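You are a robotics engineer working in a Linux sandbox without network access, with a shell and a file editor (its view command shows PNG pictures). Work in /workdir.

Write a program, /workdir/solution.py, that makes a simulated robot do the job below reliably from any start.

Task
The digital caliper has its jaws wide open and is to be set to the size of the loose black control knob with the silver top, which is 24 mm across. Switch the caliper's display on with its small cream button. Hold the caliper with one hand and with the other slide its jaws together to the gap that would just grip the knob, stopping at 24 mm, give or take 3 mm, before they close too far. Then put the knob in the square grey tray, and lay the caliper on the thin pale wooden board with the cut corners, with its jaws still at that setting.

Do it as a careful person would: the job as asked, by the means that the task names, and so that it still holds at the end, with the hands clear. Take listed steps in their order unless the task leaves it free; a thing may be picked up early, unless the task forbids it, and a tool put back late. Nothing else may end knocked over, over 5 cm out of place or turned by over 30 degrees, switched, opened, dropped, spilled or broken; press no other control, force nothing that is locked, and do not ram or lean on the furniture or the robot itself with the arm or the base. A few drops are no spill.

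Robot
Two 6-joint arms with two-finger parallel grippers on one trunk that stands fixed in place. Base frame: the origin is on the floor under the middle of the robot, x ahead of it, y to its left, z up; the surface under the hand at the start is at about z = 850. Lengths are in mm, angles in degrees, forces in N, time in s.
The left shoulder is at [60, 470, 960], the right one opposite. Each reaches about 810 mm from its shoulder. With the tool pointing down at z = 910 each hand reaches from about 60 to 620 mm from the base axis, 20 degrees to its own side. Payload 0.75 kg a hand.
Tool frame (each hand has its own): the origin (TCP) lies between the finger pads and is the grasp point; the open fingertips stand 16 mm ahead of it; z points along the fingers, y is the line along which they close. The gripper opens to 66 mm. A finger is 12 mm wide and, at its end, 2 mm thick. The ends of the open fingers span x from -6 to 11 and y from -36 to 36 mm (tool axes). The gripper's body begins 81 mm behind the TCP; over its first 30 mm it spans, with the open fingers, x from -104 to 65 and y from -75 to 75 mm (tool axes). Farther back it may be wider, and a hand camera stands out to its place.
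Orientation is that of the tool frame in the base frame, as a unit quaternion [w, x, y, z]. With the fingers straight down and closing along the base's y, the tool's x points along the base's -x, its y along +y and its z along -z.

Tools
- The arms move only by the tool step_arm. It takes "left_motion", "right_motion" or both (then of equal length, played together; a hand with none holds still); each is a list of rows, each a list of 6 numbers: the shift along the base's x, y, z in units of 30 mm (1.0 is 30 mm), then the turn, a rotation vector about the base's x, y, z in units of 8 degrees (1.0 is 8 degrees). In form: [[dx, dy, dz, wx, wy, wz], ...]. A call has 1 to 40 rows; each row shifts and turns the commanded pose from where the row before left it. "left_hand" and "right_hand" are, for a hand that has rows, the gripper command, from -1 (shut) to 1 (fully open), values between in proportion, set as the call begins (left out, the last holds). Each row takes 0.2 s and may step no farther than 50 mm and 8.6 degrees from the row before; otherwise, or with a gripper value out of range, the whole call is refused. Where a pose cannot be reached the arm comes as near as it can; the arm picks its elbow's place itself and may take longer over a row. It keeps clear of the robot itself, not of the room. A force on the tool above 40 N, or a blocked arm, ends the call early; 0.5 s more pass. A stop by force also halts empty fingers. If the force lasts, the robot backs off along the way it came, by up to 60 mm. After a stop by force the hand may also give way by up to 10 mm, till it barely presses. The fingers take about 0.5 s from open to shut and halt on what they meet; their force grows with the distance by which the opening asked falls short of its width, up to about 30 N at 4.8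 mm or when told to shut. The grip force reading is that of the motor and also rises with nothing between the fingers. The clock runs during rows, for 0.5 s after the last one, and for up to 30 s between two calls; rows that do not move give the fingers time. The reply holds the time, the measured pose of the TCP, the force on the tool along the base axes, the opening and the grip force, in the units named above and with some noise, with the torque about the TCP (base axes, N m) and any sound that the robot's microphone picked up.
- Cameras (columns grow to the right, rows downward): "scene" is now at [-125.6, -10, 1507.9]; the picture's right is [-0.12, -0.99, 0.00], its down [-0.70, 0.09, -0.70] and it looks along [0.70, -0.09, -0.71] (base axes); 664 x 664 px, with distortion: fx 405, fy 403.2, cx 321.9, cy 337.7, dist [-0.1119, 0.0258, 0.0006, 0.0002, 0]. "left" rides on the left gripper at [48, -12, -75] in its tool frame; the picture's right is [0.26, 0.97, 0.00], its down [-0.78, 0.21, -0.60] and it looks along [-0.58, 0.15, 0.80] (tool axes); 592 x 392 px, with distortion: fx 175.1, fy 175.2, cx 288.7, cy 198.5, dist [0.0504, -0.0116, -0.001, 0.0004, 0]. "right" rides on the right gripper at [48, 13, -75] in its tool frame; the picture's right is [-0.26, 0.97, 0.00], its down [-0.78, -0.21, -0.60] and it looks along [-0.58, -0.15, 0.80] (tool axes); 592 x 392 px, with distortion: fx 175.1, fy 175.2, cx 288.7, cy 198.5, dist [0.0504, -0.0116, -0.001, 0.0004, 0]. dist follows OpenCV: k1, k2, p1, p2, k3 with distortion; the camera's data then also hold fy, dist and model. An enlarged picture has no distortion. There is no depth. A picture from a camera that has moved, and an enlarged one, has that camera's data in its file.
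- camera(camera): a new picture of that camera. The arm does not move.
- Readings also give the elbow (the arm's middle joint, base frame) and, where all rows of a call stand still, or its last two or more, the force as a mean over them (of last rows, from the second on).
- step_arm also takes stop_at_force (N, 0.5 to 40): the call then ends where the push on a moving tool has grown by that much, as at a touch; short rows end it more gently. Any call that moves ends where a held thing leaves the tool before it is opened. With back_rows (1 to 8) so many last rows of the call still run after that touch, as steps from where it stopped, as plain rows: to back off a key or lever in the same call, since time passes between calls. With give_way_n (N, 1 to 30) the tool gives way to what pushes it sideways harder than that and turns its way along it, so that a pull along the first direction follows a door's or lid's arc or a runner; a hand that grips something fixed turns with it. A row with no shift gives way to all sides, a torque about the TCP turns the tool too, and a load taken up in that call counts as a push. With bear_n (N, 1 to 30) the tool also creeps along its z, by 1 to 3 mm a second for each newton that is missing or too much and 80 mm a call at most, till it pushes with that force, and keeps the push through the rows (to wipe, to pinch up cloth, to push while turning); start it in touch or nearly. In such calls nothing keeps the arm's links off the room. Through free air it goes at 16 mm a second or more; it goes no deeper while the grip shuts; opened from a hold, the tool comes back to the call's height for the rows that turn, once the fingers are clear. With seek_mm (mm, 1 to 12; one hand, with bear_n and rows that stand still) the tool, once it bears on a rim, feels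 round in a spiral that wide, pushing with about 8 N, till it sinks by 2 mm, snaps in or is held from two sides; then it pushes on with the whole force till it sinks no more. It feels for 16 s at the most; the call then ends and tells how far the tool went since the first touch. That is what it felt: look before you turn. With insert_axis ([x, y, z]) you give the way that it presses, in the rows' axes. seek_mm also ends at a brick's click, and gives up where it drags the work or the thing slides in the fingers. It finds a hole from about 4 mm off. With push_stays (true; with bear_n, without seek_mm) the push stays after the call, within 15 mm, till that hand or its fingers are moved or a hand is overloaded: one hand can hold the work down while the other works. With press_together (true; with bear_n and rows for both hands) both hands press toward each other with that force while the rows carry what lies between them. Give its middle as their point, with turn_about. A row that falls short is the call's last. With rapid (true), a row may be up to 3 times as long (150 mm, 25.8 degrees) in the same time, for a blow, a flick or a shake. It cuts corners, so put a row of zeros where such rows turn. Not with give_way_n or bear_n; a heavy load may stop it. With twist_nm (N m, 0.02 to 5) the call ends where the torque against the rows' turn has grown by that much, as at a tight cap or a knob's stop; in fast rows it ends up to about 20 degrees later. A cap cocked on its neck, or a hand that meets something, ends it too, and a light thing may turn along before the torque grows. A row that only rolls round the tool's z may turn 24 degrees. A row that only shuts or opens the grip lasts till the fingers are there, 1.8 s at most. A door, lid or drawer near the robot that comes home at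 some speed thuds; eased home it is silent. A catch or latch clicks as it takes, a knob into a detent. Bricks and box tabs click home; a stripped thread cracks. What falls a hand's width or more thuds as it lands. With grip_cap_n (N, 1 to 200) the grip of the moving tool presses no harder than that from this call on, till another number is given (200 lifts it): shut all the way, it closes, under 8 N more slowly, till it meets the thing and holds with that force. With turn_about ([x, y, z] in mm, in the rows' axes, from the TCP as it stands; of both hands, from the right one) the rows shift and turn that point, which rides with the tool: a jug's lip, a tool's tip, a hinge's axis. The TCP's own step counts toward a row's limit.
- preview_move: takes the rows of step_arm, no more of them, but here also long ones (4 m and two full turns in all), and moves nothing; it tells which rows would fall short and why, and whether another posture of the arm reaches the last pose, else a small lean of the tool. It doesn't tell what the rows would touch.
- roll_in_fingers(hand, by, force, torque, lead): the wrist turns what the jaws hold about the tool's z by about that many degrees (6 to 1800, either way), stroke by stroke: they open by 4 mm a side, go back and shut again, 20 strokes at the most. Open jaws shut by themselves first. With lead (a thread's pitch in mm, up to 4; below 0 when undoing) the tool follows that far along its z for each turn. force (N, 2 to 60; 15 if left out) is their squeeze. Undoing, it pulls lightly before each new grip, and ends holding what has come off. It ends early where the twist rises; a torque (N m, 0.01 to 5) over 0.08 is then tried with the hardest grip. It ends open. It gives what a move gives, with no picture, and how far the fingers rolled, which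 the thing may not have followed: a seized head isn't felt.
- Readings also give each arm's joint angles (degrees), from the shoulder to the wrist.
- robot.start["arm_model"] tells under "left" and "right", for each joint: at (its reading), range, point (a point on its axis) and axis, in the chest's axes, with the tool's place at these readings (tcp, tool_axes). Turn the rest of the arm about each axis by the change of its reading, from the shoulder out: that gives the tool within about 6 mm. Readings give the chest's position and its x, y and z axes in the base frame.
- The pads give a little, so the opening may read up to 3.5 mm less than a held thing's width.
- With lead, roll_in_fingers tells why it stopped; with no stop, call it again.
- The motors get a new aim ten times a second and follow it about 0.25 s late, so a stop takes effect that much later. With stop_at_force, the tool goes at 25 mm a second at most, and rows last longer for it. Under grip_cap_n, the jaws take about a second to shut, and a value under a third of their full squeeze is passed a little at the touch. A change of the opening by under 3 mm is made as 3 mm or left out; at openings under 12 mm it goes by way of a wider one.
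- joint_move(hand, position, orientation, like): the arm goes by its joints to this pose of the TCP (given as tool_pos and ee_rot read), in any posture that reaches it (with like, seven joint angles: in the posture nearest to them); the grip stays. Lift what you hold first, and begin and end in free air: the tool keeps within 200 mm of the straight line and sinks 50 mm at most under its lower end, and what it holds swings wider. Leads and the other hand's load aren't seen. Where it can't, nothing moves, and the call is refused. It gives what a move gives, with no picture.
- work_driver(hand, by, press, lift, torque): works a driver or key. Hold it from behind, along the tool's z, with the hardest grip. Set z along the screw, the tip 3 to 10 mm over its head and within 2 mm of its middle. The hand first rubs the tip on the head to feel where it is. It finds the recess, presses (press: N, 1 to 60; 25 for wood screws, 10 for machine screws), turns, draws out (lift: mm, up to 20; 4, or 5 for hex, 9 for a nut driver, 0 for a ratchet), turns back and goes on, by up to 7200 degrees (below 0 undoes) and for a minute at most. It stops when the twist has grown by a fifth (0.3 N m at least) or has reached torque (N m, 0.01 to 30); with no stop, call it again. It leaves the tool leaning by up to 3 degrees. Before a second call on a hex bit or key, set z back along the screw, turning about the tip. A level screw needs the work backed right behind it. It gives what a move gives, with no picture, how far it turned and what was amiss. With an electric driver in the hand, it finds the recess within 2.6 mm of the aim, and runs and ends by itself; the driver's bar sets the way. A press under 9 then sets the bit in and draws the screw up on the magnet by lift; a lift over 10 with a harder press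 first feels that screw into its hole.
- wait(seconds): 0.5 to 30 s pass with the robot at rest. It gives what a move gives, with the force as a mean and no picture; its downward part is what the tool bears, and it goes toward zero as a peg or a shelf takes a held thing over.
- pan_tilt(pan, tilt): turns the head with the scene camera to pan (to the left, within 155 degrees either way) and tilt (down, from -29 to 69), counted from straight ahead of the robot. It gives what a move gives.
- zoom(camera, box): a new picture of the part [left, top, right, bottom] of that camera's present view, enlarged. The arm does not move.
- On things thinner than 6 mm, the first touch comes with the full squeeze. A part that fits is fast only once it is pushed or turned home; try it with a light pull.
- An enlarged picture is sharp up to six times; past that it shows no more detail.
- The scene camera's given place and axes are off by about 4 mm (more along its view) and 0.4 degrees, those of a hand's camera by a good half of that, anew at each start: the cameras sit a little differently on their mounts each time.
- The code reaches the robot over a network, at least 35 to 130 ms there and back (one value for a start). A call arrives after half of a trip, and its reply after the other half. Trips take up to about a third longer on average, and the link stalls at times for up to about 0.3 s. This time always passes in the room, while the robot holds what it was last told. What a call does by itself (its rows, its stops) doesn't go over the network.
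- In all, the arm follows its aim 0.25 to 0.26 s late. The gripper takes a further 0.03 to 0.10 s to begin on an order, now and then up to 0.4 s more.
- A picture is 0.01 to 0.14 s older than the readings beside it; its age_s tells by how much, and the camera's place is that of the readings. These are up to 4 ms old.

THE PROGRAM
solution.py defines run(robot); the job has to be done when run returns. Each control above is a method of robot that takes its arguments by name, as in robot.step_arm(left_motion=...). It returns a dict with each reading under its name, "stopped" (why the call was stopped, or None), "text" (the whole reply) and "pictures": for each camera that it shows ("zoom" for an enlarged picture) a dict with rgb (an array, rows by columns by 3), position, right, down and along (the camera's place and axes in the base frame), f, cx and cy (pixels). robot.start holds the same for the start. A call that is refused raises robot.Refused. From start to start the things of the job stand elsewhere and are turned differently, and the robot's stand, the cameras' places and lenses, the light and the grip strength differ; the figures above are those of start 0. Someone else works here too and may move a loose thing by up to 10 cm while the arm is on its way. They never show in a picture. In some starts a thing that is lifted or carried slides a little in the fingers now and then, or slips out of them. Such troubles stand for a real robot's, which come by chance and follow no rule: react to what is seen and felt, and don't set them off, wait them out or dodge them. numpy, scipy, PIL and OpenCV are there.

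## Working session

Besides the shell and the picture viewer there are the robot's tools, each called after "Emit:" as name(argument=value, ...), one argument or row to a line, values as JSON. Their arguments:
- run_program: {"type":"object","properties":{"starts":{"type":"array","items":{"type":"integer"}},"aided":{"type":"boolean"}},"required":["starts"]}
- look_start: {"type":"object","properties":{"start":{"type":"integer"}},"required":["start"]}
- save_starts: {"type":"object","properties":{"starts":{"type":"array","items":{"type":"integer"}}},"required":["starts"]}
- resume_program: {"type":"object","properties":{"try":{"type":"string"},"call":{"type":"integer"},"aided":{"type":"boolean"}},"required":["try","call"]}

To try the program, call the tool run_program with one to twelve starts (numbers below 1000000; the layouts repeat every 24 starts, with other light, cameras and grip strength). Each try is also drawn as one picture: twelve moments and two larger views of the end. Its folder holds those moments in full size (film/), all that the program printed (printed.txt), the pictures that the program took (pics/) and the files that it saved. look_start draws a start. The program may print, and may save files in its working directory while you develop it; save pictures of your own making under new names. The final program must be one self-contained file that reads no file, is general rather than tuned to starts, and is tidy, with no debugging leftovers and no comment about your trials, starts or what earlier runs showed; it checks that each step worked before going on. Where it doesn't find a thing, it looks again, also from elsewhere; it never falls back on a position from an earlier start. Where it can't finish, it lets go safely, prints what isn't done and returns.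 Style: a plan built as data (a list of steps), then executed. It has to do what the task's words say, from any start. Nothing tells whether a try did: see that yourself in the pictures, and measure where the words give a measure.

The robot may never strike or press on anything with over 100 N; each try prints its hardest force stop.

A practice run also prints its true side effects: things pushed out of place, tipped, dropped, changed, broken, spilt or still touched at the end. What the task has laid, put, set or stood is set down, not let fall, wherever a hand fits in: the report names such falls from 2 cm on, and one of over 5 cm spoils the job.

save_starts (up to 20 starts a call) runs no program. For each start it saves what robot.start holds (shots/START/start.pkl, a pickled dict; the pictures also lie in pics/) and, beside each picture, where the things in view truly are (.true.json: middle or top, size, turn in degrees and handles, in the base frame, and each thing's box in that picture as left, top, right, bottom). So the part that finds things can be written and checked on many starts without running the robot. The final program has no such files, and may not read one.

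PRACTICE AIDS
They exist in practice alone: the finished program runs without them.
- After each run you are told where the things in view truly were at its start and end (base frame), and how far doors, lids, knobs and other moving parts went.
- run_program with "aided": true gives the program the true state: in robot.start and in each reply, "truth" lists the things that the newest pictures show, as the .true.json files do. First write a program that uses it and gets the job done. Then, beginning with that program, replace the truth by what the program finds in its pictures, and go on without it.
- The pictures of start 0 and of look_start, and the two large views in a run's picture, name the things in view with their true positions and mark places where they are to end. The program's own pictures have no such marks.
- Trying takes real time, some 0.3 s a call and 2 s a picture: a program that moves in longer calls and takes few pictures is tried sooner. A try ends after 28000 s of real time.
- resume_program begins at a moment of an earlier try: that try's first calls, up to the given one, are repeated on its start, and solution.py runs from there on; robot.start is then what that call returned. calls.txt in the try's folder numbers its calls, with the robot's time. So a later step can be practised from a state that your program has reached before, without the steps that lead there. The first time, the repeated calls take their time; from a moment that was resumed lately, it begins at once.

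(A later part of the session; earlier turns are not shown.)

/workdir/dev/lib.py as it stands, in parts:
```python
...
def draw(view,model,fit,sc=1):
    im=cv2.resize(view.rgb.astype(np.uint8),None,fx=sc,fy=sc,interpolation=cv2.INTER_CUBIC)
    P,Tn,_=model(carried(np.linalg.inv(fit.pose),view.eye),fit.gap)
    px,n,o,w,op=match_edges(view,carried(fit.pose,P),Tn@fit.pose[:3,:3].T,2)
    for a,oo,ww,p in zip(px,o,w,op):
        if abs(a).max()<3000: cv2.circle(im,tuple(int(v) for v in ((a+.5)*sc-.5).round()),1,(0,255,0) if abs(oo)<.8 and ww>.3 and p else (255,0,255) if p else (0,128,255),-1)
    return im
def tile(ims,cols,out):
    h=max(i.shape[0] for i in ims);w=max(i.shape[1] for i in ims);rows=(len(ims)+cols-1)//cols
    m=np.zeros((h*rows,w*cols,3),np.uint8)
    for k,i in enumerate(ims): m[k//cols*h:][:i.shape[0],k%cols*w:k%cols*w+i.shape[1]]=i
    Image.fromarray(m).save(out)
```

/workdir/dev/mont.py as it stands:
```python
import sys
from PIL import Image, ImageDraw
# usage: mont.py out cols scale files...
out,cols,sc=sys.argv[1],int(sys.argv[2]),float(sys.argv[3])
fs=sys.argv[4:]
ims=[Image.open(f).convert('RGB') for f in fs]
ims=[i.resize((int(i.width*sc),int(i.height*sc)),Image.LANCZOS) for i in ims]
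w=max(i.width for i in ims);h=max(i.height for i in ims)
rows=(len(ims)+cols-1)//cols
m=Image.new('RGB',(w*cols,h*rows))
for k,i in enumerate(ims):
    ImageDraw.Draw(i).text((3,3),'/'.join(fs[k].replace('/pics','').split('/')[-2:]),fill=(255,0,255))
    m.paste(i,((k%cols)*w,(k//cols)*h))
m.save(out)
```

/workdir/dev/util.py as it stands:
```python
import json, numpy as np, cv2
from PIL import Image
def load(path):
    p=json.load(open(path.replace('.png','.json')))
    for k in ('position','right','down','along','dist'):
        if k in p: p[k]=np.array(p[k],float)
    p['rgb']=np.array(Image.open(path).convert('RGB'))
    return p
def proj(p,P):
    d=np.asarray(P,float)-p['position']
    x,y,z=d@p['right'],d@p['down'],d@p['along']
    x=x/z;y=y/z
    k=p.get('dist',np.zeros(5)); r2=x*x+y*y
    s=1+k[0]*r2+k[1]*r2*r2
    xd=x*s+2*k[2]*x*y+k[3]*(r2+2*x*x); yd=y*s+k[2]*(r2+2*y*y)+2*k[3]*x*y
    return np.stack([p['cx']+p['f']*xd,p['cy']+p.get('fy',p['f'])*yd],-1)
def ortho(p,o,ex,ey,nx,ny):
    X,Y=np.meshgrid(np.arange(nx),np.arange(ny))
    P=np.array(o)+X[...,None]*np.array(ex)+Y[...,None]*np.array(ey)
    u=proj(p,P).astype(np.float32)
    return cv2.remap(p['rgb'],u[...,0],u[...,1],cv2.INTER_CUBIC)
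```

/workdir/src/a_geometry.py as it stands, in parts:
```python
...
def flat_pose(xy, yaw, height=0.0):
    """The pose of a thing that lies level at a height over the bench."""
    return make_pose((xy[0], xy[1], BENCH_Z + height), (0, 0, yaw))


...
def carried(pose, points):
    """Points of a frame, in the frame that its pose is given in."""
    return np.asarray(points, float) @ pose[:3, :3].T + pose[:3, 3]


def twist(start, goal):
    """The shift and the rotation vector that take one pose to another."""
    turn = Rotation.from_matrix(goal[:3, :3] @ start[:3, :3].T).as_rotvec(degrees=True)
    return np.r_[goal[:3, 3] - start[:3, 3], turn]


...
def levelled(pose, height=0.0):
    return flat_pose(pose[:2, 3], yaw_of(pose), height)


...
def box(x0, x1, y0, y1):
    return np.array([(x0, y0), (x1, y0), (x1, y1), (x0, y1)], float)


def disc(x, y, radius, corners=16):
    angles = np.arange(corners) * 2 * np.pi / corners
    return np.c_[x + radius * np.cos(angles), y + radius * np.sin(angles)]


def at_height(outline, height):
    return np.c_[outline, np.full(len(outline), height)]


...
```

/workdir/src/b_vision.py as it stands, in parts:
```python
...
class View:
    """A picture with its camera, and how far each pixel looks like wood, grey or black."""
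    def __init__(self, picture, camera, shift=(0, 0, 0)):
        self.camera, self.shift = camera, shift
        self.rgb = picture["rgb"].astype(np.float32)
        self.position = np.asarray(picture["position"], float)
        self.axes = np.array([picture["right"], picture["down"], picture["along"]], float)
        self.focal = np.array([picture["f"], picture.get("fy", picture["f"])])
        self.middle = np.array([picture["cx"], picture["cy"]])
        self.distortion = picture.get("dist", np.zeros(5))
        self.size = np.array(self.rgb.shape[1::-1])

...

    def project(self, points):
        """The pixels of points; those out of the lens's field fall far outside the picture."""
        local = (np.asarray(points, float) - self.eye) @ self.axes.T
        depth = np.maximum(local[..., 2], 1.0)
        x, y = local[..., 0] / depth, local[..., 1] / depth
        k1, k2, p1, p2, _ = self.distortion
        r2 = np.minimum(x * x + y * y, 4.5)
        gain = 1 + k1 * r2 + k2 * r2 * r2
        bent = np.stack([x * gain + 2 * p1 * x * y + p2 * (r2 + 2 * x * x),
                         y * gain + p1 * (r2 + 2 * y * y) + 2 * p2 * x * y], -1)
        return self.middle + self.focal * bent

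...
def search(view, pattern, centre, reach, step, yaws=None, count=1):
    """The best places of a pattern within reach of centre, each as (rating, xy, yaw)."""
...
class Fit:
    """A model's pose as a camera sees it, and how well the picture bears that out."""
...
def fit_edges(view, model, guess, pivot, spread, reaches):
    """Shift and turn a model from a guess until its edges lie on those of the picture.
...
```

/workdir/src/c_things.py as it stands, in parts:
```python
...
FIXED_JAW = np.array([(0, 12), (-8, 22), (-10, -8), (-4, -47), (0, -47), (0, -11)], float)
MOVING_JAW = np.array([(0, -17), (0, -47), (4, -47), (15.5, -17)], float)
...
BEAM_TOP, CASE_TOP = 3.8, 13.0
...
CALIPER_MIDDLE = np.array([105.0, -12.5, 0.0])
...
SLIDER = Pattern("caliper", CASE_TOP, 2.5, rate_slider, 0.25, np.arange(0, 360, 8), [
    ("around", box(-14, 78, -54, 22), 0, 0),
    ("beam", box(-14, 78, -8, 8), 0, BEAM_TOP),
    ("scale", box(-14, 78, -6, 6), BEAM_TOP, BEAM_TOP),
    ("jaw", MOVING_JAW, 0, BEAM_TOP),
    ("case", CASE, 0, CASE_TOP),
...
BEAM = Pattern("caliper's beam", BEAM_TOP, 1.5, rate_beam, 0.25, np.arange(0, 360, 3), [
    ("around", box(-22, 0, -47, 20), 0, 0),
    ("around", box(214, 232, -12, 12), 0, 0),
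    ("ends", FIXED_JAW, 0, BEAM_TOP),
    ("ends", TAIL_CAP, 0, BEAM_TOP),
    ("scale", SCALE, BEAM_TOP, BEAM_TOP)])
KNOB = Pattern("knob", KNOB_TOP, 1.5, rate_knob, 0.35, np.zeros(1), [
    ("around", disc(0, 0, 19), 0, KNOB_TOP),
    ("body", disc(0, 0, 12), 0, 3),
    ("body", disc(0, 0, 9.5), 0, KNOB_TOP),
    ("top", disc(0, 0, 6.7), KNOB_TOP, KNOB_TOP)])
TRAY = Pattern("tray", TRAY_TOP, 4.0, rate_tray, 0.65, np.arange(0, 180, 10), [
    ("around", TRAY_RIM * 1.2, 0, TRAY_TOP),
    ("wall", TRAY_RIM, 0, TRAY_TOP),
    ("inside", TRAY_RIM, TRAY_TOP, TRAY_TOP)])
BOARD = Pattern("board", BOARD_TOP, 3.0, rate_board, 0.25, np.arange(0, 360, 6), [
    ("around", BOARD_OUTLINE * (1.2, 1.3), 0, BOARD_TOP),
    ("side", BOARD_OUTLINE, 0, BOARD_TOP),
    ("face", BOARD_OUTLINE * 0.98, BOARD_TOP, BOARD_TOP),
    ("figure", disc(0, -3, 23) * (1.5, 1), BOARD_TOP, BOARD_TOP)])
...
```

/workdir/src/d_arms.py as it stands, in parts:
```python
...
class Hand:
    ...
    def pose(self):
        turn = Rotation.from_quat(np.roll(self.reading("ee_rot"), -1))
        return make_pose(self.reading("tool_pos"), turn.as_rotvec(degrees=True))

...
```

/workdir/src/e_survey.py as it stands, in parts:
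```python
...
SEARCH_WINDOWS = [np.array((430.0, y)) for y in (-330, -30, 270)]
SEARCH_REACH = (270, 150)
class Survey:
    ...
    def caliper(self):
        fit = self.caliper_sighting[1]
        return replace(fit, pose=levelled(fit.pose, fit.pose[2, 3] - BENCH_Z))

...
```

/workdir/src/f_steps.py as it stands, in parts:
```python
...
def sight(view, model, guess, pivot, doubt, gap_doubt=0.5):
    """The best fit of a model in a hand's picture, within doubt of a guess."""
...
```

Emit:
run_program(
  starts=[0],
  aided=true,
)

```text
start 0: the program ran to its end; ended at 199 s after 124 calls; force stops 0; side effects: none; picture: runs/009_start0/film.png
truly, at the start (base frame, mm): digital caliper middle [347.0, -24.0, 853.0], turned -90.0 degrees; caliper slider middle [359.0, -20.0, 857.0], slid to 70.0 (shut 0.0, open 149.0); spare control knob middle [450.0, 100.0, 857.0], turned -90.0 degrees; grey tray top [480.0, 200.0, 854.0], turned -90.0 degrees; maple cover blank middle [291.0, -307.0, 854.0], turned 19.0 degrees; grey tray middle [480.0, 200.0, 862.0], turned -90.0 degrees; soldering jig middle [540.0, 20.0, 864.0], turned -75.0 degrees; pot nut spanner middle [480.0, 325.0, 851.0], turned -88.0 degrees; white guitar pick middle [528.0, 295.0, 851.0], turned -86.0 degrees; orange guitar pick middle [528.0, 335.0, 851.0], turned -122.0 degrees; steel bridge plate middle [645.0, 10.0, 857.0], turned -98.0 degrees
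truly, at the end (base frame, mm): caliper power button middle [329.0, -293.0, 872.0], slid to -0.0 (shut 0.0, open 1.0); digital caliper middle [283.0, -307.0, 861.0], turned -161.0 degrees; caliper slider middle [334.0, -300.0, 864.0], slid to 22.9 (shut 0.0, open 149.0); spare control knob middle [482.0, 192.0, 861.0], turned -79.0 degrees; grey tray top [480.0, 200.0, 854.0], turned -90.0 degrees; maple cover blank middle [291.0, -307.0, 854.0], turned 19.0 degrees; spare guitar neck middle [505.0, -453.0, 863.0], turned -90.0 degrees; pot nut spanner middle [480.0, 325.0, 851.0], turned -88.0 degrees; brass wire brush middle [532.0, 519.0, 862.0], turned -98.0 degrees; orange guitar pick middle [528.0, 335.0, 851.0], turned -122.0 degrees; kitchen scale tare button middle [594.0, -425.0, 869.0], slid to -0.0 (shut 0.0, open 2.0); long fret stone middle [575.0, -535.0, 856.0], turned -86.0 degrees; white guitar pick middle [528.0, 295.0, 851.0], turned -86.0 degrees; grey tray middle [480.0, 200.0, 862.0], turned -90.0 degrees; yoghurt cup middle [584.0, 594.0, 877.0], turned -160.0 degrees; green screwdriver middle [568.0, -695.0, 858.0], turned -85.0 degrees
truly, parts that move: caliper slider slides from 0 (shut) to 149 (open) mm: 70 at the start, 22.9 to 72.3 on the way, 22.9 at the end; kitchen scale tare button slides from 0 (shut) to 2 (open) mm: -0 at the start, -0 to -0 on the way, -0 at the end; caliper power button slides from 0 (shut) to 1 (open) mm: -0 at the start, -0 to 1 on the way, -0 at the end; filter pointer knob turns from 0 (shut) to 150 (open) degrees: 135 at the start, 135 to 135 on the way, 135 at the end; amplifier volume knob turns from 0 (shut) to 300 (open) degrees: 0 at the start, 0 to 0 on the way, 0 at the end
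.0, -0.0, -9.0] w 20.6
 [84] left move [482.0, 199.0, 910.0] hd 148 err [1.4, -1.8, 2.1] [-0.7, -0.2, -0.2] F [16.0, -11.0, -0.0] w 20.6
 [85] left look shift [-0.4, 5.3, -0.1]
 [86] left move [482.0, 199.0, 884.0] hd 148 err [-0.8, 1.2, 2.2] [0.2, -0.2, -0.3] F [0.0, -0.0, 5.0] w 20.6
 [93] left touched err [-0.3, -0.5, -0.3] [0.0, -0.7, -0.1] F [3.0, -2.0, 10.0]
 [94] left open_to 42 -> 41.6 0.1
 [95] left move [481.0, 199.0, 902.0] hd 148 err [0.2, 0.1, -1.7] [0.0, 0.3, 0.3] F [0.0, 1.0, -9.0] w 41.6
 [96] left move [304.0, 442.0, 1061.0] hd 180 err [0.5, 4.1, 11.2] [0.2, -1.3, 1.3] F [10.0, -1.0, 1.0] w 41.6
 [97] left open_to 66.0 -> 65.5 0.1
 [99] found caliper [361.0, 57.5] -88 scene
STEP lay_caliper_on_board True 23.365220064639985
 [100] found board [293.2, -307.8] 18 scene
 [101] right move [364.0, 21.0, 914.0] hd -89 err [-8.8, 1.2, -8.5] [-0.4, 1.3, 0.3] F [2.0, 3.0, 5.0] w 65.9
 [102] right look shift [1.1, 0.2, -0.2]
    sight caliper_model moved [-5.1, 3.4, 1.0] tilt [-1.3, -1.1] yaw -91.1 z -1.1 gap 23.4 169 0.89
 [103] right open_to 50 -> 50.0 0.1
 [104] right move [359.0, 24.0, 886.0] hd -91 err [0.5, 0.1, 0.9] [0.2, -0.3, 0.3] F [1.0, 2.0, 5.0] w 50.0
 [105] right look shift [1.1, 0.2, -0.2]
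    sight caliper_model moved [-0.5, 0.7, 0.3] tilt [-1.0, -1.0] yaw -91.0 z -0.8 gap 23.3 134 0.83
 [106] right move [359.0, 25.0, 870.0] hd -91 err [-0.6, 0.3, -0.3] [0.0, 0.2, -0.0] F [3.0, 2.0, 6.0] w 50.0
 [107] right open_to 0 -> 27.9 29.7
 [108] right look shift [1.1, 0.2, -0.2]
 [109] right move [358.0, 26.0, 908.0] hd -91 err [0.8, -0.3, -5.6] [-0.8, 0.4, -0.2] F [1.0, 0.0, -9.0] w 27.9
 [110] right look shift [1.1, 0.2, -0.2]
 [111] right move [329.0, -303.0, 908.0] hd -162 err [-0.6, -1.7, 9.2] [1.5, -1.8, 0.8] F [10.0, 8.0, -3.0] w 27.9
 [112] right look shift [1.1, 0.2, -0.2]
 [113] right move [329.0, -303.0, 886.0] hd -162 err [-1.1, 1.5, -2.4] [-0.2, 0.3, 0.3] F [-1.0, -2.0, 6.0] w 27.9
 [116] right touched err [0.5, 2.5, 2.9] [-0.0, -0.2, 0.4] F [2.0, -0.0, 12.0]
 [117] right look shift [1.1, 0.2, -0.2]
 [118] right open_to 50 -> 50.0 0.1
 [119] right move [330.0, -300.0, 911.0] hd -162 err [1.3, 1.3, 3.5] [0.3, -0.4, 0.0] F [1.0, 1.0, -10.0] w 50.0
 [120] right look shift [1.1, 0.2, -0.2]
 [121] right move [304.0, -442.0, 1061.0] hd 180 err [2.7, -3.5, -1.4] [-1.0, 0.5, -1.7] F [-10.0, 0.0, -6.0] w 50.0
 [122] right open_to 66.0 -> 65.9 0.1
 [124] found caliper [373.5, -295.0] -160 scene
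END True 22.78626859622732
calls 124 real 228
```

```bash
cd /workdir; head -100 runs/009_start0/printed.txt | cut -c1-150; ls runs/009_start0/pics | grep png | tr '\n' ' '
```

```text
 [2] left move [304.0, 442.0, 1061.0] hd 180 err [-1.9, -0.5, 6.5] [-1.0, -0.2, 0.1] F [10.0, -2.0, 7.0] w 65.9
 [3] right move [304.0, -442.0, 1061.0] hd 180 err [-1.6, -2.0, 2.5] [1.0, 0.0, 0.0] F [10.0, 2.0, 7.0] w 65.9
 [5] found caliper [362.5, 10.0] -88 scene
STEP switch_display_on False 70.07539842894941
 [6] left move [357.0, -28.0, 925.0] hd 128 err [-2.4, 2.8, -16.5] [1.2, 0.4, 0.0] F [2.0, -4.0, 8.0] w 65.9
 [7] left look shift [-0.3, 5.1, 0.0]
    sight caliper_model moved [-4.0, 7.2, 1.0] tilt [-0.2, 2.7] yaw -88.9 z -0.1 gap 70.1 248 0.92
 [8] left open_to 0 -> 0.0 21.2
 [9] left move [353.0, -20.0, 897.0] hd 129 err [-2.2, -0.0, -5.2] [0.4, 0.9, -0.6] F [16.0, -26.0, -0.0] w 0.0
 [10] left move [353.0, -20.0, 897.0] hd 129 err [1.4, 0.3, -1.5] [0.1, -0.3, 0.4] F [13.0, -22.0, -1.0] w 0.0
 [11] left move [353.0, -20.0, 897.0] hd 129 err [-2.2, -0.0, 0.8] [0.1, 0.3, 0.0] F [5.0, -6.0, -7.0] w 0.0
 [12] left move [353.0, -20.0, 897.0] hd 129 err [-0.1, -1.2, -0.5] [-0.4, -0.4, -0.4] F [5.0, -6.0, 4.0] w 0.0
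 [13] left look shift [-0.3, 5.1, 0.0]
    sight caliper_model moved [0.6, -0.1, 0.3] tilt [-0.5, 2.9] yaw -88.9 z 0.2 gap 70.2 153 0.91
 [14] left move [354.0, -21.0, 885.0] hd 129 err [-0.3, -1.3, 8.0] [-0.5, -0.2, 0.1] F [0.0, -1.0, 6.0] w 0.0
 [22] left touched err [0.9, -4.1, 0.1] [-1.2, -0.3, 0.2] F [9.0, -17.0, 13.0]
 [23] left look shift [-0.3, 5.1, 0.0]
 [24] left move [355.0, -25.0, 911.0] hd 130 err [0.1, 0.1, -6.2] [0.5, 0.2, 0.3] F [1.0, -1.0, -7.0] w 0.0
 [25] left look shift [-0.3, 5.1, 0.0]
 [26] left move [304.0, 442.0, 1061.0] hd 180 err [3.2, 5.9, 15.7] [-0.1, -1.9, 0.0] F [3.0, -0.0, -7.0] w 0.0
 [27] left open_to 66.0 -> 65.9 0.1
 [29] found caliper [362.5, 9.0] -88 scene
STEP set_jaws True 72.34145866816266
 [30] right move [364.0, -125.0, 912.0] hd -90 err [-6.8, 1.7, 8.1] [-0.2, 0.5, 0.9] F [2.0, 1.0, 6.0] w 65.9
 [31] right look shift [1.5, -0.0, 0.1]
    sight caliper_model moved [-6.2, -1.2, -0.7] tilt [-1.7, 0.2] yaw -91.6 z -1.9 gap 72.3 227 0.75
 [32] right open_to 40 -> 39.9 0.1
 [33] right move [358.0, -126.0, 882.0] hd -92 err [-0.3, -1.9, -0.9] [0.1, -0.1, 0.2] F [2.0, 0.0, 6.0] w 39.9
 [34] right move [358.0, -126.0, 882.0] hd -92 err [-0.3, 0.1, -0.2] [-0.1, 0.2, -0.3] F [-8.0, -8.0, 2.0] w 39.9
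 [35] right look shift [1.5, -0.0, 0.1]
    sight caliper_model moved [0.3, 4.5, -1.7] tilt [-1.3, 0.3] yaw -91.5 z -3.6 gap 72.2 204 0.75
 [36] right move [358.0, -122.0, 880.0] hd -92 err [0.9, -0.4, 0.5] [-0.2, -0.2, -0.2] F [-8.0, -7.0, 3.0] w 39.9
 [37] right look shift [1.5, -0.0, 0.1]
    sight caliper_model moved [-0.1, 0.1, 0.0] tilt [-1.3, 0.3] yaw -91.4 z -3.6 gap 72.2 209 0.77
 [38] right move [358.0, -122.0, 869.0] hd -92 err [-0.8, -0.5, -1.6] [0.0, -0.0, 0.0] F [2.0, 1.0, 5.0] w 39.9
 [41] right touched err [-0.1, -0.4, 1.6] [0.3, -0.1, -0.1] F [-2.0, -5.0, 13.0]
 [42] right open_to 0 -> 14.9 29.7
 [43] right look shift [1.5, -0.0, 0.1]
 [44] left move [364.0, -23.0, 915.0] hd 90 err [-16.4, -1.4, -16.2] [1.7, 2.3, -1.0] F [0.0, 2.0, 4.0] w 65.9
 [45] left look shift [0.0, 4.9, -0.8]
    sight caliper_model moved [-0.5, 6.1, 3.0] tilt [-0.9, 2.3] yaw -88.4 z 1.8 gap 72.3 156 0.83
 [46] left open_to 50 -> 50.0 0.1
 [47] left move [364.0, -17.0, 889.0] hd 93 err [-0.1, 1.1, -0.7] [0.2, 0.1, -0.0] F [3.0, -3.0, 5.0] w 50.0
 [48] left look shift [0.0, 4.9, -0.8]
    sight caliper_model moved [1.5, -0.2, 1.3] tilt [-1.1, 2.8] yaw -88.3 z 3.0 gap 72.3 171 0.86
 [49] left move [365.0, -17.0, 875.0] hd 94 err [0.1, 0.4, 2.1] [0.3, -0.4, -0.1] F [2.0, -2.0, 6.0] w 50.0
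 [50] left move [365.0, -17.0, 875.0] hd 94 err [-0.2, -0.4, -0.9] [-0.1, 0.1, 0.2] F [0.0, -1.0, 5.0] w 50.0
 [51] left open_to 0 -> 27.9 30.2
 [52] left look shift [0.0, 4.9, -0.8]
 [53] left move [365.0, 10.0, 873.0] hd 94 err [0.2, -0.4, 0.2] [-0.2, 0.0, 0.1] F [13.0, -14.0, -4.0] w 27.9
 [54] left look shift [0.0, 4.9, -0.8]
 [55] left move [364.0, 25.0, 873.0] hd 94 err [0.5, -0.3, 0.5] [0.0, 0.0, 0.1] F [11.0, -14.0, -4.0] w 27.9
 [56] left look shift [0.0, 4.9, -0.8]
 [57] left move [364.0, 31.0, 873.0] hd 94 err [0.6, 0.2, 0.4] [0.1, -0.1, 0.1] F [13.0, -12.0, -5.0] w 27.9
 [58] left look shift [0.0, 4.9, -0.8]
 [59] right look shift [1.5, -0.0, 0.1]
 [60] left open_to 50 -> 50.0 0.0
 [61] left move [364.0, 32.0, 904.0] hd 94 err [-2.2, 0.7, -3.2] [0.2, 0.4, -0.6] F [-2.0, -1.0, -10.0] w 50.0
 [62] left look shift [0.0, 4.9, -0.8]
 [63] left move [304.0, 442.0, 1061.0] hd 180 err [4.4, 0.1, 6.3] [-0.8, -2.1, 0.1] F [-9.0, 0.0, -8.0] w 50.0
 [64] right open_to 40 -> 39.9 0.1
 [65] right move [359.0, -121.0, 896.0] hd -91 err [-0.4, 0.8, 0.7] [-0.1, 0.4, 0.6] F [0.0, 2.0, -8.0] w 39.9
 [66] left open_to 66.0 -> 65.9 0.1
 [67] right move [304.0, -442.0, 1061.0] hd 180 err [5.6, 2.2, 2.4] [1.3, -1.8, 0.2] F [-9.0, 0.0, -7.0] w 39.9
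 [68] right open_to 66.0 -> 65.9 0.1
 [70] found caliper [361.0, 57.5] -88 scene
STEP put_knob_in_tray True 23.357666981879127
 [71] found knob [452.5, 98.4] 0 scene
 [72] found tray [482.0, 198.0] 90 scene
 [73] left move [453.0, 98.0, 918.0] hd 137 err [-12.9, -3.0, -25.5] [1.3, 2.2, -1.0] F [2.0, -2.0, 7.0] w 65.9
 [74] left look shift [-0.4, 5.3, -0.1]
    sight knob_model moved [-3.6, 8.0, 0.2] tilt [-1.2, 1.0] yaw -0.0 z 0.3 gap 0.0 48 0.94
 [75] left open_to 42 -> 42.0 0.0
 [76] left move [449.0, 106.0, 889.0] hd 137 err [1.5, 1.0, -1.8] [0.3, 0.1, -0.2] F [14.0, -14.0, -2.0] w 42.0
 [77] left move [449.0, 106.0, 889.0] hd 137 err [0.5, 0.5, -0.8] [-0.2, -0.2, 0.3] F [9.0, -8.0, -4.0] w 42.0
 [78] left look shift [-0.4, 5.3, -0.1]
    sight knob_model moved [1.5, -0.2, -0.2] tilt [-1.6, 1.8] yaw -0.0 z 0.0 gap 0.0 49 0.96
 [79] left move [451.0, 106.0, 873.0] hd 137 err [-0.1, -0.0, 2.7] [-0.3, -0.0, -0.3] F [1.0, -2.0, 5.0] w 42.0
 [80] left move [451.0, 106.0, 873.0] hd 137 err [-0.6, 0.2, -0.4] [0.4, -0.3, -0.4] F [-6.0, 6.0, 3.0] w 42.0
 [81] left open_to 0 -> 20.6 30.2
 [82] left look shift [-0.4, 5.3, -0.1]
 [83] left move [450.0, 106.0, 910.0] hd 137 err [0.1, 1.5, -3.7] [0.6, 0.4, 0.5] F [0.0, -0.0, -9.0] w 20.6
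 [84] left move [482.0, 199.0, 910.0] hd 148 err [1.4, -1.8, 2.1] [-0.7, -0.2, -0.2] F [16.0, -11.0, -0.0] w 20.6
 [85] left look shift [-0.4, 5.3, -0.1]
 [86] left move [482.0, 199.0, 884.0] hd 148 err [-0.8, 1.2, 2.2] [0.2, -0.2, -0.3] F [0.0, -0.0, 5.0] w 20.6
 [93] left touched err [-0.3, -0.5, -0.3] [0.0, -0.7, -0.1] F [3.0, -2.0, 10.0]
 [94] left open_to 42 -> 41.6 0.1
 [95] left move [481.0, 199.0, 902.0] hd 148 err [0.2, 0.1, -1.7] [0.0, 0.3, 0.3] F [0.0, 1.0, -9.0] w 41.6
 [96] left move [304.0, 442.0, 1061.0] hd 180 err [0.5, 4.1, 11.2] [0.2, -1.3, 1.3] F [10.0, -1.0, 1.0] w 41.6
 [97] left open_to 66.0 -> 65.5 0.1
 [99] found caliper [361.0, 57.5] -88 scene
STEP lay_caliper_on_board True 23.365220064639985
 [100] found board [293.2, -307.8] 18 scene
 [101] right move [364.0, 21.0, 914.0] hd -89 err [-8.8, 1.2, -8.5] [-0.4, 1.3, 0.3] F [2.0, 3.0, 5.0] w 65.9
 [102] right look shift [1.1, 0.2, -0.2]
    sight caliper_model moved [-5.1, 3.4, 1.0] tilt [-1.3, -1.1] yaw -91.1 z -1.1 gap 23.4 169 0.89
 [103] right open_to 50 -> 50.0 0.1
 [104] right move [359.0, 24.0, 886.0] hd -91 err [0.5, 0.1, 0.9] [0.2, -0.3, 0.3] F [1.0, 2.0, 5.0] w 50.0
 [105] right look shift [1.1, 0.2, -0.2]
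    sight caliper_model moved [-0.5, 0.7, 0.3] tilt [-1.0, -1.0] yaw -91.0 z -0.8 gap 23.3 134 0.83
000_left.png 000_right.png 000_scene.png 005_scene.png 006_zoom.png 009_left.png 016_left.png 028_left.png 030_left.png 034_scene.png 035_zoom.png 038_right.png 043_right.png 045_right.png 052_right.png 055_left.png 058_left.png 063_left.png 066_left.png 068_left.png 070_left.png 071_right.png 075_left.png 084_scene.png 085_zoom.png 086_zoom.png 087_zoom.png 090_left.png 094_left.png 099_left.png 102_left.png 118_scene.png 119_zoom.png 120_zoom.png 123_right.png 126_right.png 129_right.png 131_right.png 134_right.png 139_right.png 143_right.png 146_scene.png 147_zoom.png 
```

View /workdir/runs/009_start0/film.png

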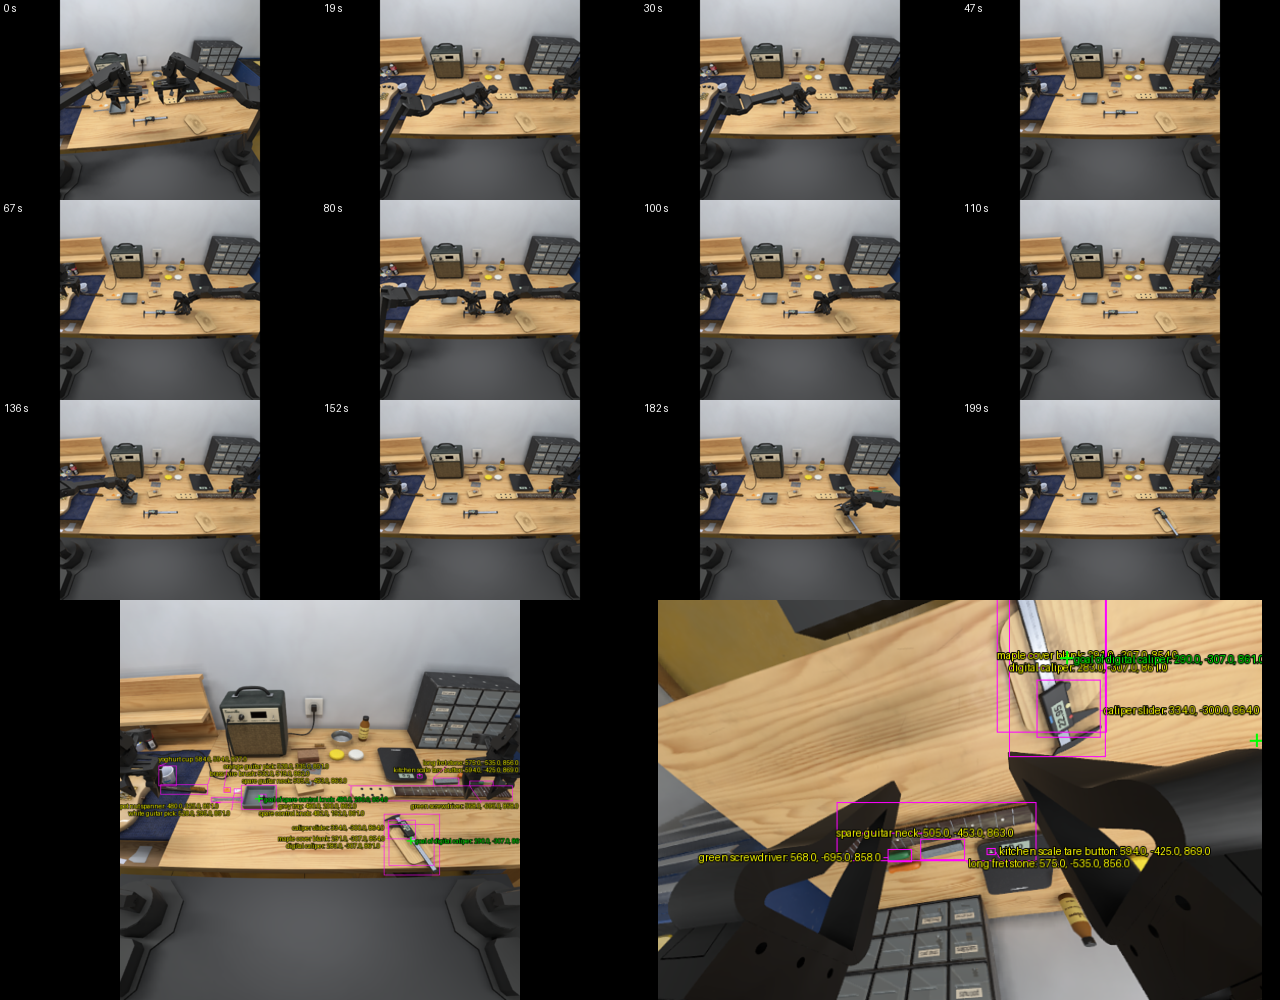

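```bash
cd /workdir; python3 dev/mont.py pics/m.png 3 0.75 runs/009_start0/pics/{016_left,028_left,052_right,063_left,070_left,075_left,094_left,099_left,102_left,131_right,134_right,139_right}.png
```

```text
(no output)
```

View /workdir/pics/m.png

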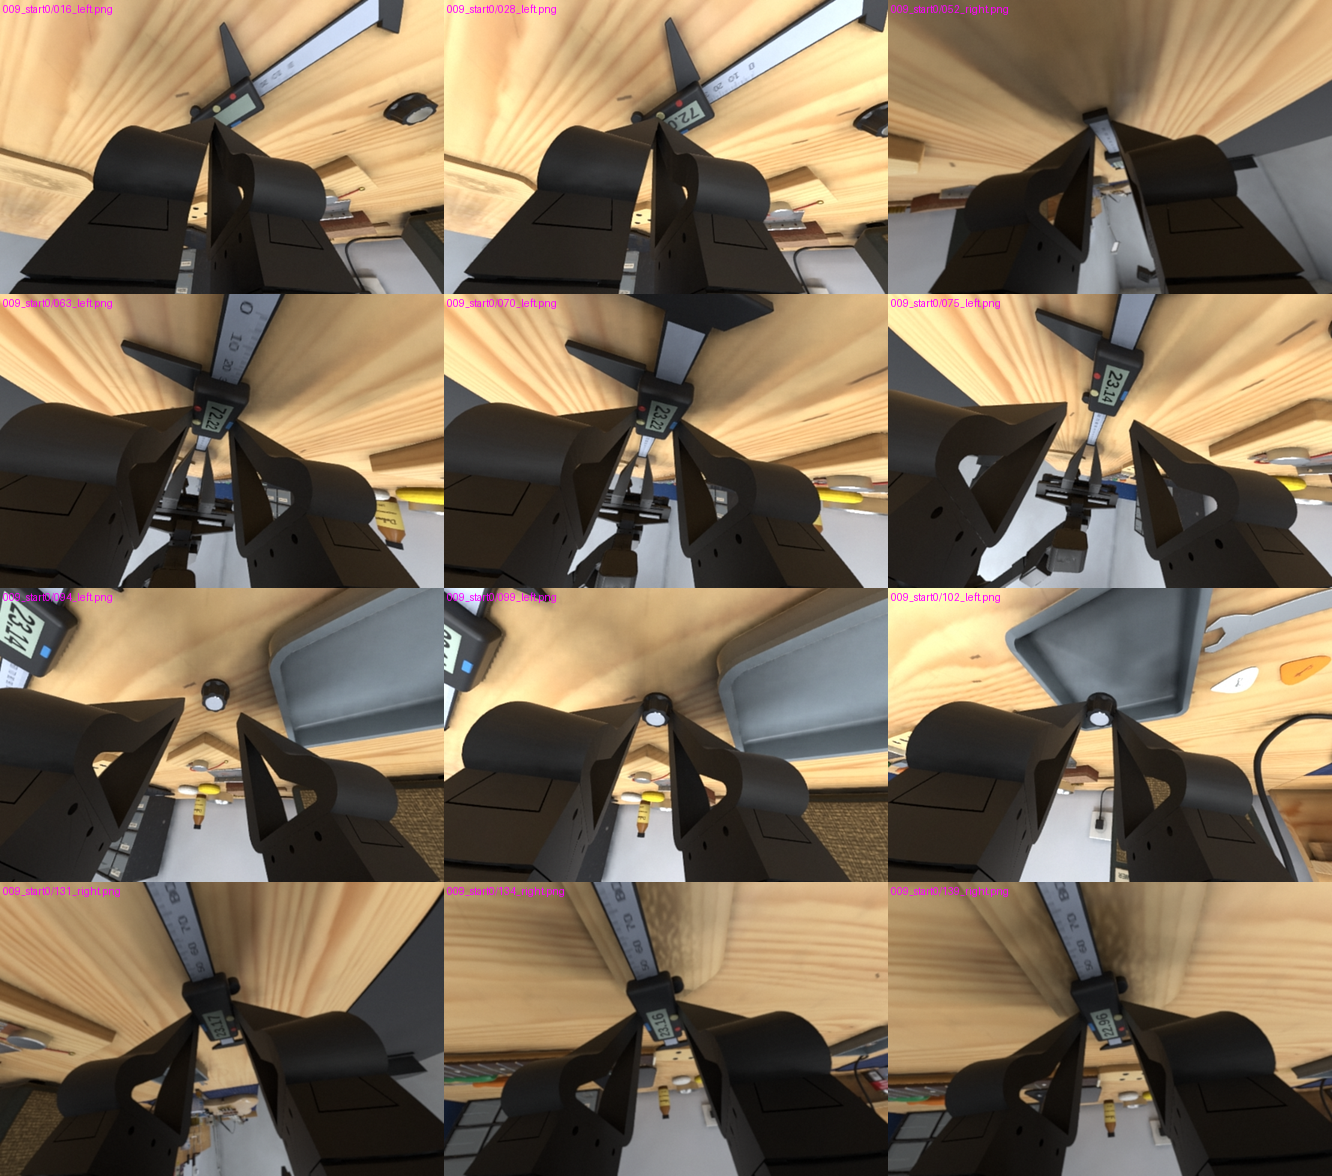

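```bash
cd /workdir; cat >> dev/lib.py <<'EOF'
import os,re
def looks(run):
    """(call, side, view, pose, width, sights) for each hand look of a run"""
    L=pickle.load(open(f'{run}/log.pkl','rb'))
    files={h:[f for f in sorted(glob.glob(f'{run}/pics/*_{h}.png')) if not os.path.basename(f).startswith('000')] for h in('left','right')}
    out=[]
    for e in L:
        if e[0]=='look':
            f=files[e[2]].pop(0)
            out.append(dict(call=e[1],side=e[2],file=f,shift=e[5],pose=e[3],width=e[4],sights=[]))
        elif e[0]=='sight' and out: out[-1]['sights'].append(e[2:])
    return out
def vw(l): return View(load(l['file']),l['side'],l['shift'])
EOF
cat > dev/t_gap.py <<'EOF'
exec(open('dev/lib.py').read())
L=looks('runs/009_start0')
base=[l for l in L if l['call']==48][0]['sights'][0]
P,g=base[3],base[4]
ims=[]
for l in L:
    if l['call'] in (52,54,56,58,62):
        v=vw(l)
        gg={52:72.3,54:45,56:30,58:24,62:24}[l['call']]
        for d in (0,3):
            t=time.time()
            f=sight(v,caliper_model,Fit(P,gg+d),(gg+30,0,5),0,gap_doubt=4)
            print(l['call'],gg+d,round(f.gap,2),f.matched,round(f.support,2),twist(P,f.pose).round(1))
        ims.append(draw(v,caliper_model,f,2)[:500,250:950])
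tile(ims[1:],2,'pics/m.png')
EOF
python3 dev/t_gap.py
```

```text
52 72.3 73.1 144 0.78 [-0.7  1.5 -0.2 -0.2  0.   0.5]
52 75.3 74.6 148 0.82 [-0.8  2.9 -0.4 -0.2 -0.   0.5]
54 45 45.63 185 0.85 [-0.5  0.8  0.8 -0.1 -0.   0.7]
54 48 47.67 189 0.87 [-0.6  2.7  0.5 -0.2 -0.2  0.7]
56 30 29.93 197 0.81 [ 0.3 -0.2  1.  -0.1 -0.1  0.6]
56 33 29.92 195 0.81 [ 0.3 -0.2  1.  -0.1 -0.1  0.6]
58 24 23.41 197 0.78 [ 0.4  0.   1.2 -0.1 -0.   0.7]
58 27 23.47 192 0.76 [ 0.4  0.   1.2 -0.1 -0.1  0.7]
62 24 24.11 220 0.88 [-1.   0.3  1.1 -0.1  0.1  0.5]
62 27 25.86 209 0.84 [-1.1  2.   0.9 -0.3  0.   0.5]
```

View /workdir/pics/m.png

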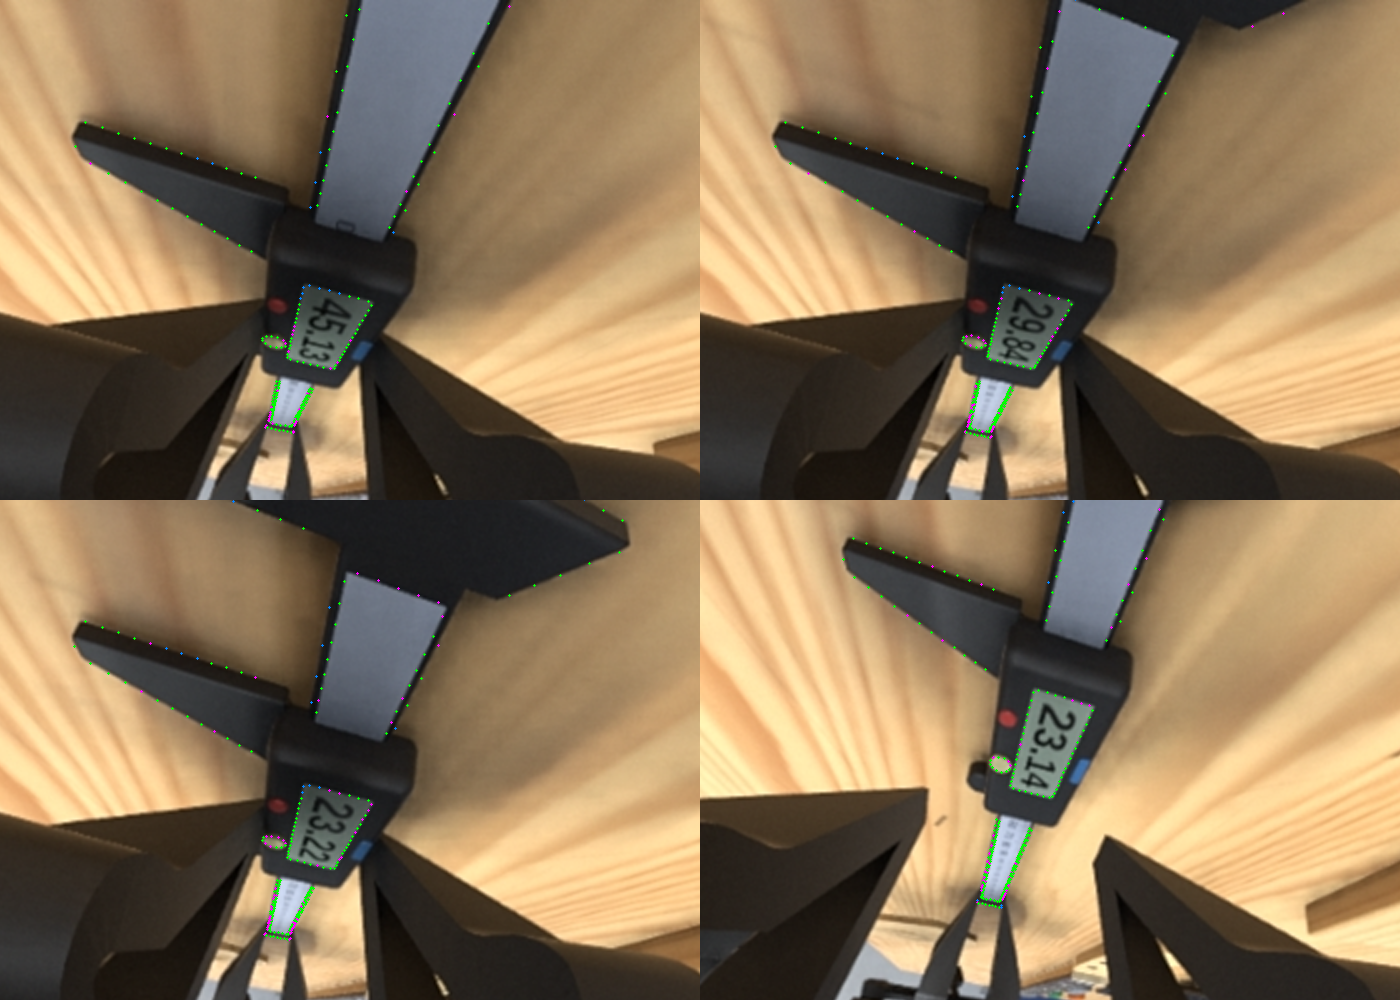

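```bash
cd /workdir; python3 - <<'EOF'
s=open('/workdir/src/b_vision.py').read()
s=s.replace('''    def project(self, points):''','''    def without(self, solids):
        """This view with convex solids, given by their corners, painted over from around."""
        mask = np.zeros(self.rgb.shape[:2], np.uint8)
        for corners in solids:
            cv2.fillConvexPoly(mask, cv2.convexHull(np.int32(self.project(corners).round())), 1)
        picture = dict(self.picture, rgb=cv2.inpaint(np.uint8(self.rgb), mask, 3, cv2.INPAINT_TELEA))
        return View(picture, self.camera, self.shift)

    def project(self, points):''')
s=s.replace("self.camera, self.shift = camera, shift","self.picture, self.camera, self.shift = picture, camera, shift")
open('/workdir/src/b_vision.py','w').write(s)
EOF
cat >> src/c_things.py <<'EOF'

def caliper_solids(caliper, rim):
    """The corners of the caliper's convex parts in the base frame, each widened by a rim."""
    parts = ((FIXED_JAW, BEAM_TOP), (box(0, 221, -9, 9), BEAM_TOP),
             (MOVING_JAW + (caliper.gap, 0), BEAM_TOP),
             (box(0, 63, -20, 14) + (caliper.gap, 0), CASE_TOP))
    widened = [((outline[:, None] + disc(0, 0, rim, 8)).reshape(-1, 2), top)
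               for outline, top in parts]
    return [carried(caliper.pose, np.vstack([at_height(outline, 0), at_height(outline, top)]))
            for outline, top in widened]

EOF
cat > dev/t_b.py <<'EOF'
exec(open('dev/lib.py').read())
def cal(v,xy):
    r,xy,yaw=search(v,SLIDER,np.array(xy),60,1.5)[0]
    u=flat_pose(xy,yaw)[:2,0]
    r2,o,yaw2=search(v,BEAM,xy-60*u,80,1.5,yaws=yaw+np.arange(-7,8,1.5))[0]
    P=flat_pose(o,yaw2);gap=(xy-o)@P[:2,0]
    return fit_edges(v,caliper_model,Fit(P,gap),(100,0,5),(4,2,3),(8,5,3,2))
v=View(load('runs/009_start0/pics/147_zoom.png'),'scene')
f=cal(v,(373,-295));print(f.pose[:3,3],f.gap,f.support,twist(levelled(f.pose),f.pose).round(1))
ims=[draw(v,caliper_model,f)]
for rim in (3,6):
    w=v.without(caliper_solids(f,rim));ims.append(np.uint8(w.rgb))
    print(rim,search(w,BOARD,carried(f.pose,CALIPER_MIDDLE)[:2],60,2))
b=View(load('runs/009_start0/pics/146_scene.png'),'scene').without(caliper_solids(f,5))
print([search(b,BOARD,c,SEARCH_REACH,3,count=2) for c in SEARCH_WINDOWS])
tile([i[150:600,100:550] for i in ims],3,'pics/m.png')
K2=replace(KNOB,rate=rate_knob_on_any_ground)
for fn in ['runs/009_start0/pics/146_scene.png']+[f'runs/006_start{s}/pics/003_scene.png' for s in range(12)]:
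    b=View(load(fn),'scene')
    pl=sorted([p for c in SEARCH_WINDOWS for p in search(b,K2,c,SEARCH_REACH,1.5,count=2)],key=lambda p:-p[0])
    print(fn[5:17],[(round(p[0],2),p[1].round().tolist()) for p in pl[:3]])
L=looks('runs/009_start0')
l=[l for l in L if l['call']==85][0]
print(search(vw(l),TRAY,l['pose'][:2,3],110,3,count=2),l['pose'][:3,3])
l=[l for l in L if l['call']==82][0]
print(search(vw(l),TRAY,l['pose'][:2,3],110,3,count=2),l['pose'][:3,3])
EOF
python3 dev/t_b.py
```

```text
[ 392.48896247 -285.98585221  853.60285017] 22.76770002367498 0.9312714776632303 [ 0.   0.   3.6  0.8 -0.6  0. ]
3 [(0.48136746883392334, array([ 293.49170112, -307.877936  ]), 18.0)]
6 [(0.5501834154129028, array([ 293.49170112, -307.877936  ]), 18.0)]
[[(0.39287811517715454, array([ 292., -309.]), 18.0), (0.08700501173734665, array([ 274., -453.]), 0.0)], [(0.23048478364944458, array([250., -18.]), 84.0), (0.1608724743127823, array([274.,  90.]), 0.0)], [(0.1771603524684906, array([274., 405.]), 0.0), (0.11533837020397186, array([250., 120.]), 84.0)]]
009_start0/p [(0.65, [490.0, 192.0]), (0.29, [361.0, -297.0]), (0.27, [592.0, -362.0])]
006_start0/p [(0.66, [452.0, 98.0]), (0.52, [362.0, -3.0]), (0.27, [594.0, -372.0])]
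006_start1/p [(0.53, [445.0, 93.0]), (0.49, [340.0, 4.0]), (0.25, [582.0, -417.0])]
006_start2/p [(0.54, [410.0, -2.0]), (0.44, [502.0, 99.0]), (0.24, [638.0, -366.0])]
006_start3/p [(0.51, [462.0, 50.0]), (0.5, [367.0, -28.0]), (0.31, [604.0, -417.0])]
006_start4/p [(0.55, [406.0, -6.0]), (0.53, [498.0, 96.0]), (0.22, [510.0, 154.0])]
006_start5/p [(0.66, [458.0, 144.0]), (0.55, [366.0, 40.0]), (0.35, [364.0, 20.0])]
006_start6/p [(0.44, [452.0, 142.0]), (0.4, [397.0, 88.0]), (0.29, [260.0, 86.0])]
006_start7/p [(0.49, [420.0, 2.0]), (0.41, [512.0, 80.0]), (0.25, [649.0, -376.0])]
006_start8/p [(0.53, [460.0, 150.0]), (0.49, [350.0, 70.0]), (0.29, [598.0, -330.0])]
006_start9/p [(0.49, [412.0, 3.0]), (0.48, [500.0, 117.0]), (0.42, [502.0, 120.0])]
006_start10/ [(0.54, [362.0, 52.0]), (0.53, [456.0, 156.0]), (0.29, [361.0, 32.0])]
006_start11/ [(0.58, [502.0, 90.0]), (0.52, [414.0, 8.0]), (0.27, [510.0, 154.0])]
[(0.44409510493278503, array([477.7, 203. ]), 100.0), (0.2773256301879883, array([543.7, 104. ]), 170.0)] [483.7 197.  911.7]
[(0.3908337950706482, array([504.2, 148.3]), 70.0), (0.3487250506877899, array([483.2,  10.3]), 160.0)] [450.2 106.3 871.6]
```

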